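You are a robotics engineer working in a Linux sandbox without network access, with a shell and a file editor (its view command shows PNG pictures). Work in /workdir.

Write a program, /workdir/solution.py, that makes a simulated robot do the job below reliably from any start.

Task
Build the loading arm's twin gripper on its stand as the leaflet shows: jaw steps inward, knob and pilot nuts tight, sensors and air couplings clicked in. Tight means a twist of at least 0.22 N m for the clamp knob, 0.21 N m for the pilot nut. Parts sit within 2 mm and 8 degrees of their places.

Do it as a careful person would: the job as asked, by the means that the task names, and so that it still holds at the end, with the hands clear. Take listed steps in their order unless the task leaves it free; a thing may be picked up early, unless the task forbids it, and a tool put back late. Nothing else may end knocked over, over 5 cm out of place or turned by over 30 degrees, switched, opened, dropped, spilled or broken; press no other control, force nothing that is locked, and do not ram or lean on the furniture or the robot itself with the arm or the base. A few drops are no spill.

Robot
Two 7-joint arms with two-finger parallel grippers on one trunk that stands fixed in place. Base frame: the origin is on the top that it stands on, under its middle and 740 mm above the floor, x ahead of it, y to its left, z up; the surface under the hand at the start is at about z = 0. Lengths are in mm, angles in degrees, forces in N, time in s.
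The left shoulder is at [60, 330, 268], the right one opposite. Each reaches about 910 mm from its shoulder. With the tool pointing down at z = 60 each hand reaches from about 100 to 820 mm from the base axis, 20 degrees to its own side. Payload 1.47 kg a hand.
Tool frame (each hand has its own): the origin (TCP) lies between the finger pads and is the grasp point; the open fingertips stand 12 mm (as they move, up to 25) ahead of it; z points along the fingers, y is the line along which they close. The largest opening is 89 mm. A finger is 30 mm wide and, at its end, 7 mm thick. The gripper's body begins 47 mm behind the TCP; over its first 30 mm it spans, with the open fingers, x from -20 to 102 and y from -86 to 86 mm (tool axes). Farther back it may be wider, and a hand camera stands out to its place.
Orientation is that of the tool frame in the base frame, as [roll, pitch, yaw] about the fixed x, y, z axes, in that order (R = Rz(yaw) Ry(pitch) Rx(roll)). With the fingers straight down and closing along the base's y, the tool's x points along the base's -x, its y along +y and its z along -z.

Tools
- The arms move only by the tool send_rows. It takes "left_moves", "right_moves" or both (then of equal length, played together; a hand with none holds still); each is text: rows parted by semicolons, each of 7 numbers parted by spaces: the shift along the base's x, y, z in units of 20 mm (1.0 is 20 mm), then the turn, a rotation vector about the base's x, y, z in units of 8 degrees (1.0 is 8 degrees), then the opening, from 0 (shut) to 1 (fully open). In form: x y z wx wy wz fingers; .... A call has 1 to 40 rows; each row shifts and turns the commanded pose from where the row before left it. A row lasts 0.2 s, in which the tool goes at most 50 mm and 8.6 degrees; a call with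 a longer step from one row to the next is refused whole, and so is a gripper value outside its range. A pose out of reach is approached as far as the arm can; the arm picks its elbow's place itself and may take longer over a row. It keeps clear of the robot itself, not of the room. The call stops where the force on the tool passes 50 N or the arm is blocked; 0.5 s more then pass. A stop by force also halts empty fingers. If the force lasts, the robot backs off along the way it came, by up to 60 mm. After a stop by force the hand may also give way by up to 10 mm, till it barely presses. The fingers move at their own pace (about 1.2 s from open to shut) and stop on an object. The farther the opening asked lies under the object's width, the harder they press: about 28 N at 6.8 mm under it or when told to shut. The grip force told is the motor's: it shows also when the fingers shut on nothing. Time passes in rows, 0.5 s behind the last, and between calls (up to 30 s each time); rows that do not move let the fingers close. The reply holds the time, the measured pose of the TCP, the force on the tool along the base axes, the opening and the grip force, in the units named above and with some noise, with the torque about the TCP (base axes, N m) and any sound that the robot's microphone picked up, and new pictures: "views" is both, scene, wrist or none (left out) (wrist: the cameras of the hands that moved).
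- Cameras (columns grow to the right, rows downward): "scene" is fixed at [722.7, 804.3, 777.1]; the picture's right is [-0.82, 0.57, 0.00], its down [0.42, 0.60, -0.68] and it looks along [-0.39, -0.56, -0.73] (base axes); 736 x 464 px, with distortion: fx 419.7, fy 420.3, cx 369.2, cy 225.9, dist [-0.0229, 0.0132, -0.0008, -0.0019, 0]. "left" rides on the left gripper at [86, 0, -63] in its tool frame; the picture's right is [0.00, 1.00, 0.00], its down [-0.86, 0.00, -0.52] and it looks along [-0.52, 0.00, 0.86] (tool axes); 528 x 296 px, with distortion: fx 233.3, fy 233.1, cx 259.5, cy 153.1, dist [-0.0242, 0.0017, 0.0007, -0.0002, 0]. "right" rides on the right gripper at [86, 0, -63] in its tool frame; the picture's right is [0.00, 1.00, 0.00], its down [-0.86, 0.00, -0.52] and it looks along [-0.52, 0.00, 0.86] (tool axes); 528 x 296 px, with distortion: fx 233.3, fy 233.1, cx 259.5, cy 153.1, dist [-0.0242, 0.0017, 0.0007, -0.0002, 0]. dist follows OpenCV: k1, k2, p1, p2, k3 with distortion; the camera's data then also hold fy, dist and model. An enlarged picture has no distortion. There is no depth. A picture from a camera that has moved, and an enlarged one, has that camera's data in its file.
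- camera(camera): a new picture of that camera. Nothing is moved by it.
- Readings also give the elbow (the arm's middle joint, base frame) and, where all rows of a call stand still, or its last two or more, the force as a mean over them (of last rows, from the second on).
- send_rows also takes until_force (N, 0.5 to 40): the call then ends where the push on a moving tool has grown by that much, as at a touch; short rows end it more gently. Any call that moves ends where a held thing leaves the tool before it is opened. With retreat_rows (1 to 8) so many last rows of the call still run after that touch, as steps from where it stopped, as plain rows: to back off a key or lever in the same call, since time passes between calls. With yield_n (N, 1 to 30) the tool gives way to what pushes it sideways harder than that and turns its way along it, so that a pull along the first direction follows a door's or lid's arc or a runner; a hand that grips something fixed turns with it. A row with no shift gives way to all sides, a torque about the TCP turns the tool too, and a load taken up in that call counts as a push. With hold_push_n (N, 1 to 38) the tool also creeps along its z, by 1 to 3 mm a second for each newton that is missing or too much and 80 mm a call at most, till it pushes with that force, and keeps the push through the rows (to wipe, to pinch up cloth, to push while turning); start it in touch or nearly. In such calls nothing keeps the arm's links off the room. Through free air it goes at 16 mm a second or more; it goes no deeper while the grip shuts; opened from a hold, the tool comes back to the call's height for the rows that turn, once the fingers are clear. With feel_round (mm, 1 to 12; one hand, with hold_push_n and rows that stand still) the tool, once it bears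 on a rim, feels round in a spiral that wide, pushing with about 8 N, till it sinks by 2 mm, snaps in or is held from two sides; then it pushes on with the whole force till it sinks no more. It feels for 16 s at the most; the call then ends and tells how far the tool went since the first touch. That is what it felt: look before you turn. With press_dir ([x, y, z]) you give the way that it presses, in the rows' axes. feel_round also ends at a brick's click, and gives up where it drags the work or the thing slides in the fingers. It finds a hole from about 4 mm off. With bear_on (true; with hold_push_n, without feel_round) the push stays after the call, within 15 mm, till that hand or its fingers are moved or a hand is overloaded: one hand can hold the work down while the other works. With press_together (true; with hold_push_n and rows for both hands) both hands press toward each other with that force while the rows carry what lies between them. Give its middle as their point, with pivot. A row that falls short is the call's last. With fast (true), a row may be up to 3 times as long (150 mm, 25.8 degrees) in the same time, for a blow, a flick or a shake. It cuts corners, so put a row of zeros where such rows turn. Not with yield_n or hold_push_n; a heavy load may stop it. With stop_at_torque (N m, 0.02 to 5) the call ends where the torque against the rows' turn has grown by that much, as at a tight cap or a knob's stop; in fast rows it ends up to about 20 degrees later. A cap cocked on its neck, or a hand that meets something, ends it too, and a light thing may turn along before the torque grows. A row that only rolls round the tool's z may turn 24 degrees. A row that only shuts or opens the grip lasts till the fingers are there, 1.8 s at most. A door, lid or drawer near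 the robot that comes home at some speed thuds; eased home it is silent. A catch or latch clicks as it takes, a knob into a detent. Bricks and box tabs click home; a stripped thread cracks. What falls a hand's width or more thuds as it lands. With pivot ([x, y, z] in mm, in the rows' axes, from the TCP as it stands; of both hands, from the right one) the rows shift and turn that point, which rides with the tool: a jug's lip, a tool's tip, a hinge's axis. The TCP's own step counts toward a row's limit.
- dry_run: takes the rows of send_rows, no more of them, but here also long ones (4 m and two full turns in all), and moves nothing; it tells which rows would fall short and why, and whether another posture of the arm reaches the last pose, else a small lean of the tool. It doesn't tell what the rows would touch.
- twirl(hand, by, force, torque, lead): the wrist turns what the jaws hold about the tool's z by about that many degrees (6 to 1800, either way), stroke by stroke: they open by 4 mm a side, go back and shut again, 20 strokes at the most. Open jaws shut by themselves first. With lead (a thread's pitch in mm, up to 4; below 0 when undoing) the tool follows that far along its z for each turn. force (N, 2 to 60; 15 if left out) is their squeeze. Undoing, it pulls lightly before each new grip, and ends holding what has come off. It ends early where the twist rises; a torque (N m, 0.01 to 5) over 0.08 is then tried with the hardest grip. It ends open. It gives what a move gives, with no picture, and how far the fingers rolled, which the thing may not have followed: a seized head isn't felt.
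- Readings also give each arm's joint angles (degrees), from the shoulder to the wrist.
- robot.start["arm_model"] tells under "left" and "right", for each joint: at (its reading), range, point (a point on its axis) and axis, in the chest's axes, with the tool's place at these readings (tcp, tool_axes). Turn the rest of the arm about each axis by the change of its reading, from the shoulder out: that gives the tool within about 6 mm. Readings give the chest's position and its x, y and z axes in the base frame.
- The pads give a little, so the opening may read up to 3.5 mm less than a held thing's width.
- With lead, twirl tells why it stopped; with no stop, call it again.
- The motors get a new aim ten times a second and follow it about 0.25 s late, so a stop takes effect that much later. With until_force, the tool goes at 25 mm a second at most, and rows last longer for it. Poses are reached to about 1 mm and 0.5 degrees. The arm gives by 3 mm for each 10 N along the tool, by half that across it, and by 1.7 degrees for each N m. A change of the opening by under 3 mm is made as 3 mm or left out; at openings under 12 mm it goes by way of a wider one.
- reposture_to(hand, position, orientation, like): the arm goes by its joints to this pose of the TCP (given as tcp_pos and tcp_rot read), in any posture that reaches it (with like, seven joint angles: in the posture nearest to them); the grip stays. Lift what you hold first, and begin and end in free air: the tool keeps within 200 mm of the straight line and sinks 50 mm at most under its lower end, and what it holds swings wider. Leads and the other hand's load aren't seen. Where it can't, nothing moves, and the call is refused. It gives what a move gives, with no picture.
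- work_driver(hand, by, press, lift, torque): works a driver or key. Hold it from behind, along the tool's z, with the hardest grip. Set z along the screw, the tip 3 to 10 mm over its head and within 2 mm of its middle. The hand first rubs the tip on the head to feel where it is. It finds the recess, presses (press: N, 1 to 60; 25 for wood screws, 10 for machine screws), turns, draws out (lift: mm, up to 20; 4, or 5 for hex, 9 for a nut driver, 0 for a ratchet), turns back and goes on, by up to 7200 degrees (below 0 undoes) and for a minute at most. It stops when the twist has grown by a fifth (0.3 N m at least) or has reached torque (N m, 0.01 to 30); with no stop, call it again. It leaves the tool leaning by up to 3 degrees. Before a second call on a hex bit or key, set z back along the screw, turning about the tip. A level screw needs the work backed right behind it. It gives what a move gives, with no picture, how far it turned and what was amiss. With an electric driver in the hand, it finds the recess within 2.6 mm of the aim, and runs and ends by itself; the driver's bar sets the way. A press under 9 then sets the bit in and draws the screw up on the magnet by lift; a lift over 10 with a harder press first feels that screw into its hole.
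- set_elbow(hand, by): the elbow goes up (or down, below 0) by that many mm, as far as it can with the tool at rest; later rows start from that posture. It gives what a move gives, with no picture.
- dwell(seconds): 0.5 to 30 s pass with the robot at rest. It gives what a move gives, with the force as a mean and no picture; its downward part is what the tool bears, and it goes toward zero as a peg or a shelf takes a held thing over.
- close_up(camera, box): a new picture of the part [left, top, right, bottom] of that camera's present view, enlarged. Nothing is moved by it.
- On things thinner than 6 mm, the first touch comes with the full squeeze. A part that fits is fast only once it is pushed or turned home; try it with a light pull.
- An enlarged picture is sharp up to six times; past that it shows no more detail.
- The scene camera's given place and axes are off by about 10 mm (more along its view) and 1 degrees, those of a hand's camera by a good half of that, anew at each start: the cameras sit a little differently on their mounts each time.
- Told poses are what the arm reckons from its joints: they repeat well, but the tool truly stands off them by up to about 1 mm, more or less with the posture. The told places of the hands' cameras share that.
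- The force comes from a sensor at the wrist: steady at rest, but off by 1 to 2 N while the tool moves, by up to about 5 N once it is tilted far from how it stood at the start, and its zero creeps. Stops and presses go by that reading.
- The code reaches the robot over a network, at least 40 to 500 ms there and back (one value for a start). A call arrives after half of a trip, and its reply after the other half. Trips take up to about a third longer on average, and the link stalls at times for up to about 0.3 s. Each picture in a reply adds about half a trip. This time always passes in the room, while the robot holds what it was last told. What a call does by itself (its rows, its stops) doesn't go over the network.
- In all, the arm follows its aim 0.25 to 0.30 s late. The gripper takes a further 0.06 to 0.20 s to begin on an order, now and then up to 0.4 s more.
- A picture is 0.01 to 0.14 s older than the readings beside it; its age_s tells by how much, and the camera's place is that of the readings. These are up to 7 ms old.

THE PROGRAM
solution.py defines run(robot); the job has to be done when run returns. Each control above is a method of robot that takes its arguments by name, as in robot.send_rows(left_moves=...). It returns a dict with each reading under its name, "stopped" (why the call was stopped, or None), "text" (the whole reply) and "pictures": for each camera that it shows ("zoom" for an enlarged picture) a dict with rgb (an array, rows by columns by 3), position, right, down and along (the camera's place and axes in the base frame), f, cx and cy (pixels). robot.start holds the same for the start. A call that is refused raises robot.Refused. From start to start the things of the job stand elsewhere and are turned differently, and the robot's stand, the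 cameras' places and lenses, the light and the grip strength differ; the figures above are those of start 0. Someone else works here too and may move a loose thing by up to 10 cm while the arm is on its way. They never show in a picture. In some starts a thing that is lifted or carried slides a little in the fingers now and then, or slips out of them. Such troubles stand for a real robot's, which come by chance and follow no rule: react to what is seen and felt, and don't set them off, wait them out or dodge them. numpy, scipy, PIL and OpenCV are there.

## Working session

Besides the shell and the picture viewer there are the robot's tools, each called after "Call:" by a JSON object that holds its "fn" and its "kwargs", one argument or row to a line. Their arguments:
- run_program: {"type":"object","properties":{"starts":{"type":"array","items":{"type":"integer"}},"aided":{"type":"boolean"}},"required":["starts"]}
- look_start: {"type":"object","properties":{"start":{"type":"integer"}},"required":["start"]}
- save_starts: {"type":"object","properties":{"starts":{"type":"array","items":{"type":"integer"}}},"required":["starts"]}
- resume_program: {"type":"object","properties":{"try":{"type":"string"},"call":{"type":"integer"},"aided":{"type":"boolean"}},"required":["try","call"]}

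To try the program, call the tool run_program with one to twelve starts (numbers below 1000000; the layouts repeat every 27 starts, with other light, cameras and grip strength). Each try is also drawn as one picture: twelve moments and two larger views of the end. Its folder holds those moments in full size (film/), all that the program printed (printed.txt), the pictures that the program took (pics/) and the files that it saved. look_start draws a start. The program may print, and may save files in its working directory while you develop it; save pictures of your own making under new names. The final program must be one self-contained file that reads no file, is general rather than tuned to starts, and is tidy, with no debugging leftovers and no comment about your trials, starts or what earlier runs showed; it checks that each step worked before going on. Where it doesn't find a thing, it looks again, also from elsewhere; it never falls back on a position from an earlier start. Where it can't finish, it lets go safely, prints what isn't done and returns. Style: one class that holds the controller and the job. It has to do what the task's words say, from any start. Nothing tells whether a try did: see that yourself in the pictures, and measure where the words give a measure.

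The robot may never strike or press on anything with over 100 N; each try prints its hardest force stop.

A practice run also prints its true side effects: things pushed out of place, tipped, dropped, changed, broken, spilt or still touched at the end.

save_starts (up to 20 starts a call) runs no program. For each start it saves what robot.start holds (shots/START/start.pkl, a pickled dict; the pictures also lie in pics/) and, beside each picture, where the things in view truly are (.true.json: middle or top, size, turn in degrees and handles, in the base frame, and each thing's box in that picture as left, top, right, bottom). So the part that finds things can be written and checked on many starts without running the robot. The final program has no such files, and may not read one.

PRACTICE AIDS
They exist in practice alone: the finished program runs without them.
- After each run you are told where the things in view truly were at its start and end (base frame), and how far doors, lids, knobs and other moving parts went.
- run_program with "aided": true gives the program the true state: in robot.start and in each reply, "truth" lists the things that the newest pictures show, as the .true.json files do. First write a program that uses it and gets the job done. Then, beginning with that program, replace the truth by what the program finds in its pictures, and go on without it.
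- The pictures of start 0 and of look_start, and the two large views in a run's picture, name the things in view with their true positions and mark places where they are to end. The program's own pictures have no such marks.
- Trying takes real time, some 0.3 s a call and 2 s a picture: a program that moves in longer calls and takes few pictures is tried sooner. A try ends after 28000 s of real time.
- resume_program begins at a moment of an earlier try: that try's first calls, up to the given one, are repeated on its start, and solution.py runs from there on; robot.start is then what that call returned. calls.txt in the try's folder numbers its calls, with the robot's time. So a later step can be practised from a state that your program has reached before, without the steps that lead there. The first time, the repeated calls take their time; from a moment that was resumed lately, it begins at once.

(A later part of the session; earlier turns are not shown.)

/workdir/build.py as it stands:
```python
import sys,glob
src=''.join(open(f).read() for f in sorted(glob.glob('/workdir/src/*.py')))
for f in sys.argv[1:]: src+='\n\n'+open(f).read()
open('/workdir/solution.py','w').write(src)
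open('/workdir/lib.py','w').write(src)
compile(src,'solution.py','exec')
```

```bash
cd /workdir && ls && wc -l solution.py src/*.py && cat mk.sh
```

```text
__pycache__
build.py
cal0.npy
dev
kin0.py
lay.py
lib.py
meas1.py
meas2.py
meas3.py
mk.sh
mont.py
ortho.py
pics
py
runs
shots
solution.py
src
src_012
src_015
src_019
src_020
src_022
src_023
start0
t.py
t2.py
v
  2351 solution.py
   234 src/a_geometry.py
   161 src/b_models.py
   211 src/c_arm.py
   121 src/d_vision.py
   464 src/e_detect.py
   198 src/f_plan.py
   962 src/m_controller.py
  4702 total
#!/bin/bash
# [DROP=p] [LIMIT=s] [EXTRA=file] mk.sh [STOP] [RESUME]
cd /workdir; sed -e "s#^STOP=99#STOP=${1:-99}#" -e "s#^RESUME=None#RESUME=${2:+'$2' or }None#" -e "s#^DROP=0#DROP=${DROP:-0}#" -e "s#^GROUPS=0#GROUPS=${GR:-0}#" -e "s#^LIMIT=9000#LIMIT=${LIMIT:-9000}#" dev/hook.py > /tmp/hook.py; ./py build.py /tmp/hook.py $EXTRA; cp solution.py /tmp/sol.py; ./py build.py; cp /tmp/sol.py solution.py
```

```bash
cd /workdir && ./mk.sh 1 && grep -n "^STOP\|^DROP\|^LIMIT\|class Dev" solution.py; cat dev/hook.py | head -150
```

```text
2356:STOP=1
2357:DROP=0
2359:LIMIT=9000
2363:class Dev(GripperBuilder):
import pickle, time, os, traceback
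RESUME=None
STOP=99
DROP=0
GROUPS=0
LIMIT=9000
TRUE_PRINT=print
KINDN={'carrier bar':'bar','gripper body':'body','wedge piston':'piston','jaw cover':'cover','stepped jaw':'jaw','clamp knob':'knob','pilot nut':'nut','jaw sensor':'sensor','air coupling':'coupling'}
class Enough(Exception): pass
class Dev(GripperBuilder):
    n=0;k=0;drop_in=None;drops=0;truth=();t_step=None;dice=None;fails=()
    def log(s,*a):
        with open('log.txt','a') as f: TRUE_PRINT('%d %.0f'%(s.n,s.readings['t']),*a,file=f)
    def call(s,control,**a):
        if time.time()-T0>LIMIT: raise Enough
        try: r=GripperBuilder.call(s,control,**a)
        except Setback: s.n+=1;raise
        s.n+=1;h=s.hand
        if r.get('truth'): s.truth=r['truth']
        if control=='close_up': s.pic=r['pictures']['zoom'];return r
        if control=='camera': return r
        if control=='dry_run':
            if 'short' in r['text']: s.log(' . dry',r['text'][:170])
            return r
        extra=[l for l in r['text'].split('\n') if not l.startswith(('left_','right_','t:','chest','truth')) and 'joints allow' not in l]
        extra=[l.replace('the force on the tool changed by as much as was asked; the commanded pose now lies on the row\'s line, as far along as the tool got','force').replace('hand out of reach, approached as far as the arm can','OOR') for l in extra]
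        o={k:v for k,v in a.items() if k not in('views','left_moves','right_moves','hand','press_dir','position','orientation','like')}
        mv=a.get(h+'_moves','')
        s.log(' .',control[:5],mv.count(';')+1,o or '',np.round(r[h+'_tcp_pos'],1),'F',r[h+'_contact_force'],'w',r[h+'_width'],'J3 %d J7 %d'%tuple(r[h+'_joint angles'][i] for i in(2,6)),'E%d'%(np.linalg.norm(posture(h,s.tool())[1]-r[h+'_elbow']) if posture(h,s.tool()) else -1),[e for e in extra if not e.startswith('stops so far')] or '')
        return r
    def look(s,*a,**k):
        v=GripperBuilder.look(s,*a,**k);v['n']=s.n
        p=s.pic;pickle.dump(dict(pic=dict(rgb=None,png=cv2.imencode('.png',p['rgb'])[1],f=p['f'],cx=p['cx'],cy=p['cy']),tool=v['tool'],opening=v['opening'],hand=s.hand,mount=s.mounts.get(s.hand,CAMERA_MOUNT),stand=s.stand,bench=s.bench,leaflet=s.leaflet,built=len(s.built),held=s.held,things=[dict(t) for t in s.things],truth=s.truth),open('w%04d.pkl'%s.n,'wb'))
        return v
    def rel(s,t):
        m=middle_of(t);tr=[(np.linalg.norm(np.array(x['centre'])-m),x) for x in s.truth if KINDN.get(x['name'])==t['kind']]
        tr=min(tr,key=lambda e:e[0]) if tr else None
        return '%s%s y%d t%d e%.2f c%.2f%s%s'%(t['kind'],place(inverse(s.stand),m).round().astype(int),heading((inverse(s.stand)@t['pose'])[:,0]),tilt(t['pose']),t.get('edges',0),t.get('colour',0),'' if t['sure'] else '?',' <T %.0f t%.0f>'%(tr[0],tr[1].get('tilt',-1)) if tr else '')
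    def now(s):
        k=s.to_fit()[0];return '; '.join(s.rel(t) for t in s.things if t['kind']==k or not t['sure'])
    def calibrate(s):
        GripperBuilder.calibrate(s);s.log('CAL',s.hand,(inverse(CAMERA_MOUNT)@s.mounts[s.hand])[:3,3].round(1),s.stand[:3,3].round(1),heading(s.stand[:,0]).round(2))
    def search(s,p,*a):
        c=time.process_time();n=s.n
        GripperBuilder.search(s,p,*a);s.log('SEARCH',s.hand,len(p),'from',n,'cpu %d'%(time.process_time()-c),{k:len(s.known(k)) for k in MODELS if s.known(k)})
        s.log('   ','; '.join(s.rel(t) for t in s.things) if len(p)>300 else s.now())
    def study(s,t):
        c=time.process_time();n=s.n;b=s.rel(t);GripperBuilder.study(s,t);s.log('STUDY from',n,'cpu %d'%(time.process_time()-c),b,'=>',s.now())
    def choose(s,*a):
        c=time.process_time();r=GripperBuilder.choose(s,*a)
        if time.process_time()-c>10: s.log('CHOOSE cpu %d'%(time.process_time()-c))
        return r
    def drag(s,p):
        s.log('DRAG',p['hand'],s.rel(p['thing']),p['shift'].round(),'lean %d'%(180-tilt(p['take']['tool'])),p['take']['tool'][:3,3].round(1));return GripperBuilder.drag(s,p)
    def regain(s,*a):
        n=s.n;r=GripperBuilder.regain(s,*a)
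        if s.n>n: s.log('REGAIN',bool(r))
        return r
    def lose(s,*a):
        s.drop_in=None;s.log('LOSE',a,place(inverse(s.stand),s.tool()[:3,3]).round());GripperBuilder.lose(s,*a)
    def inspect(s,t):
        b=s.rel(t);r=GripperBuilder.inspect(s,t);s.log('INSPECT',b,'->',s.rel(r) if r else 'None '+s.now());return r
    def grasp(s,p):
        s.log('GRASP',s.hand,p['thing']['kind'],'move' if p['goal'] is not None else 'direct','cost %d lean %d open %d w%d'%(p['cost'],180-tilt(p['take']['tool']),p['take']['opening'],grips(p['thing']['kind'])[p['grip']]['width']),p['take']['tool'][:3,3].round(1))
        GripperBuilder.grasp(s,p);s.drop_in=None
        k=p['thing']['kind']
        if s.dice is None: s.dice=np.random.default_rng(int(abs(s.stand[0,3])*1000))
        if s.dice.random()<(DROP.get(k,DROP.get('*',0)) if isinstance(DROP,dict) else DROP)*(1,.25,0)[min(s.drops,2)]:
            s.drop_in=int(s.dice.choice([s.dice.integers(4,12),s.dice.integers(10,45),s.dice.integers(10,45),s.dice.integers(30,70)]))
    def follow(s,poses,opening=None,**o):
        if s.held and s.drop_in is not None:
            if o: s.drop_in=None if s.tool()[2,3]<50 else 0
            if s.drop_in is not None and s.drop_in<len(poses):
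                k,s.drop_in=s.drop_in,None;s.drops+=1;held,s.held=s.held,None;poses=list(poses)
                if k: GripperBuilder.follow(s,poses[:k])
                s.log('DROP',held['kind'],place(inverse(s.stand),s.tool()[:3,3]).round())
                GripperBuilder.follow(s,[s.aim[s.hand]]*2 if o else (poses[k:]+[poses[-1]]*2)[:2],min(89,held['width']+14));s.set_fingers(min(89,held['width']+14))
                s.lose(held['kind'],'was dropped for practice')
            if s.drop_in is not None: s.drop_in-=len(poses)
        return GripperBuilder.follow(s,poses,opening,**o)
    def travel(s,g,*a,**k):
        r=GripperBuilder.travel(s,g,*a,**k)
        if not r: s.log('NOWAY',g[0][:3,3].round())
        return r
    def see_held(s,v):
        p=s.held['pose'];r=GripperBuilder.see_held(s,v);q=s.held['pose'];pv=frame(z=fingertip(s.width())-6);d=inverse(pv)@q@inverse(p)@pv
        sh=fit_pose([v],MODELS[s.held['kind']],v['tool']@q,[0]*6,[.7])[1]
        s.log('HELD','SLID %s'%r if r.any() else '',d[:3,3].round(1),turn_vector(d[:3,:3]).round(1),'%.2f'%sh);return r
    def find_leaflet(s):
        GripperBuilder.find_leaflet(s);r=inverse(s.bench)@s.leaflet;s.log('LEAFLET',r[:2,3].round(),round(heading(r[:,0]),1))
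    def see_stand(s,*a):
        r=GripperBuilder.see_stand(s,*a);s.log('STAND',(r[:3,3]-s.stand[:3,3]).round(2),round(gap(r,s.stand)[1],2));return r
    def line_up(s,*a):
        r=GripperBuilder.line_up(s,*a);s.log('SEAT',r['tool'][:3,3].round(1),'lean %d'%(180-tilt(r['tool'])));return r
    def seen_height(s,*a):
        r=GripperBuilder.seen_height(s,*a);s.log('CHECK',a[0],r);return r
    def save(s):
        pickle.dump({k:v for k,v in s.__dict__.items() if k not in('robot','readings','pic','last','start_pictures')}|dict(start_pictures={k:dict(p,rgb=np.zeros(p['rgb'].shape[:2]+(0,))) for k,p in s.start_pictures.items()}),open('state%d.pk'%s.n,'wb'))
    def fit(s,kind,seat):
        s.log('STEP',len(s.built),kind,'real %d cpu %d'%(time.time()-T0,time.process_time()));s.save()
        if len(s.built)>=STOP: raise Enough
        GripperBuilder.fit(s,kind,seat);s.drops=0
        if kind in PLUGS+SCREWS:
            p=place(s.stand@seat,MIDDLES[kind]);b=s.built.pop();h=GripperBuilder.seen_height(s,kind,seat);s.built.append(b)
            s.log('AFTER',kind,h,[(place(inverse(s.stand),np.array(x['centre'],float)).round(),x.get('tilt')) for x in s.truth if KINDN.get(x['name'])==kind and np.linalg.norm(x['centre']-p)<30])
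    def insist(s,step,*a):
        r=GripperBuilder.insist(s,step,*a)
        if not r and a:
            s.log('FAIL',len(s.built),a[0]);s.fails+=((len(s.built),a[0]),)
            if DROP and a[0] in('jaw','coupling','sensor','nut','knob'):
                s.built.append(a);s.drops=0;s.lost.clear();s.recover();return True
        return r
    def leave(s):
        if sys.exc_info()[0] is None: GripperBuilder.leave(s)
    def find_stand(s):
        if RESUME:
            s.__dict__.update(pickle.load(open(RESUME,'rb')));s.aim={h:s.aim[h] if gap(s.aim[h],s.tool(h))[0]<3 else s.tool(h) for h in HANDS};s.kept=s.searches
        else: GripperBuilder.find_stand(s)
    def survey(s):
        if not RESUME: GripperBuilder.survey(s)
        if GROUPS:
            g=int(abs(s.stand[0,3])*1000)%5 if not RESUME else s.group;s.group=g;s.log('GROUP',g)
            if g>=2: STEPS[:]=STEPS[:4]+(STEPS[12:] if g==2 else STEPS[16:]+STEPS[12:16] if g==3 else STEPS[12:13]+STEPS[14:15]+STEPS[17:19]+STEPS[13:14]+STEPS[15:17]+STEPS[19:])+STEPS[4:12]
import sys
def print(*a):
    B.log('PRINT',*a)
    if 'practice' not in a[0]: TRUE_PRINT(B.n,*[x[:70] for x in a])
def run(robot):
    global B,T0
    T0=time.time();np.set_printoptions(precision=2,suppress=True,linewidth=250,legacy='1.25')
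    if 'pictures' not in robot.start: robot.start['pictures']={}
    B=Dev(robot)
    try: B.run()
    except Enough: pass
    except Exception: TRUE_PRINT(traceback.format_exc()[-900:]);B.log('CRASH',traceback.format_exc())
    import resource;TRUE_PRINT('built',len(B.built),B.fails,'t',B.readings['t'],'real',round(time.time()-T0),'cpu',round(time.process_time()),'MB',resource.getrusage(resource.RUSAGE_SELF).ru_maxrss//1024)
```

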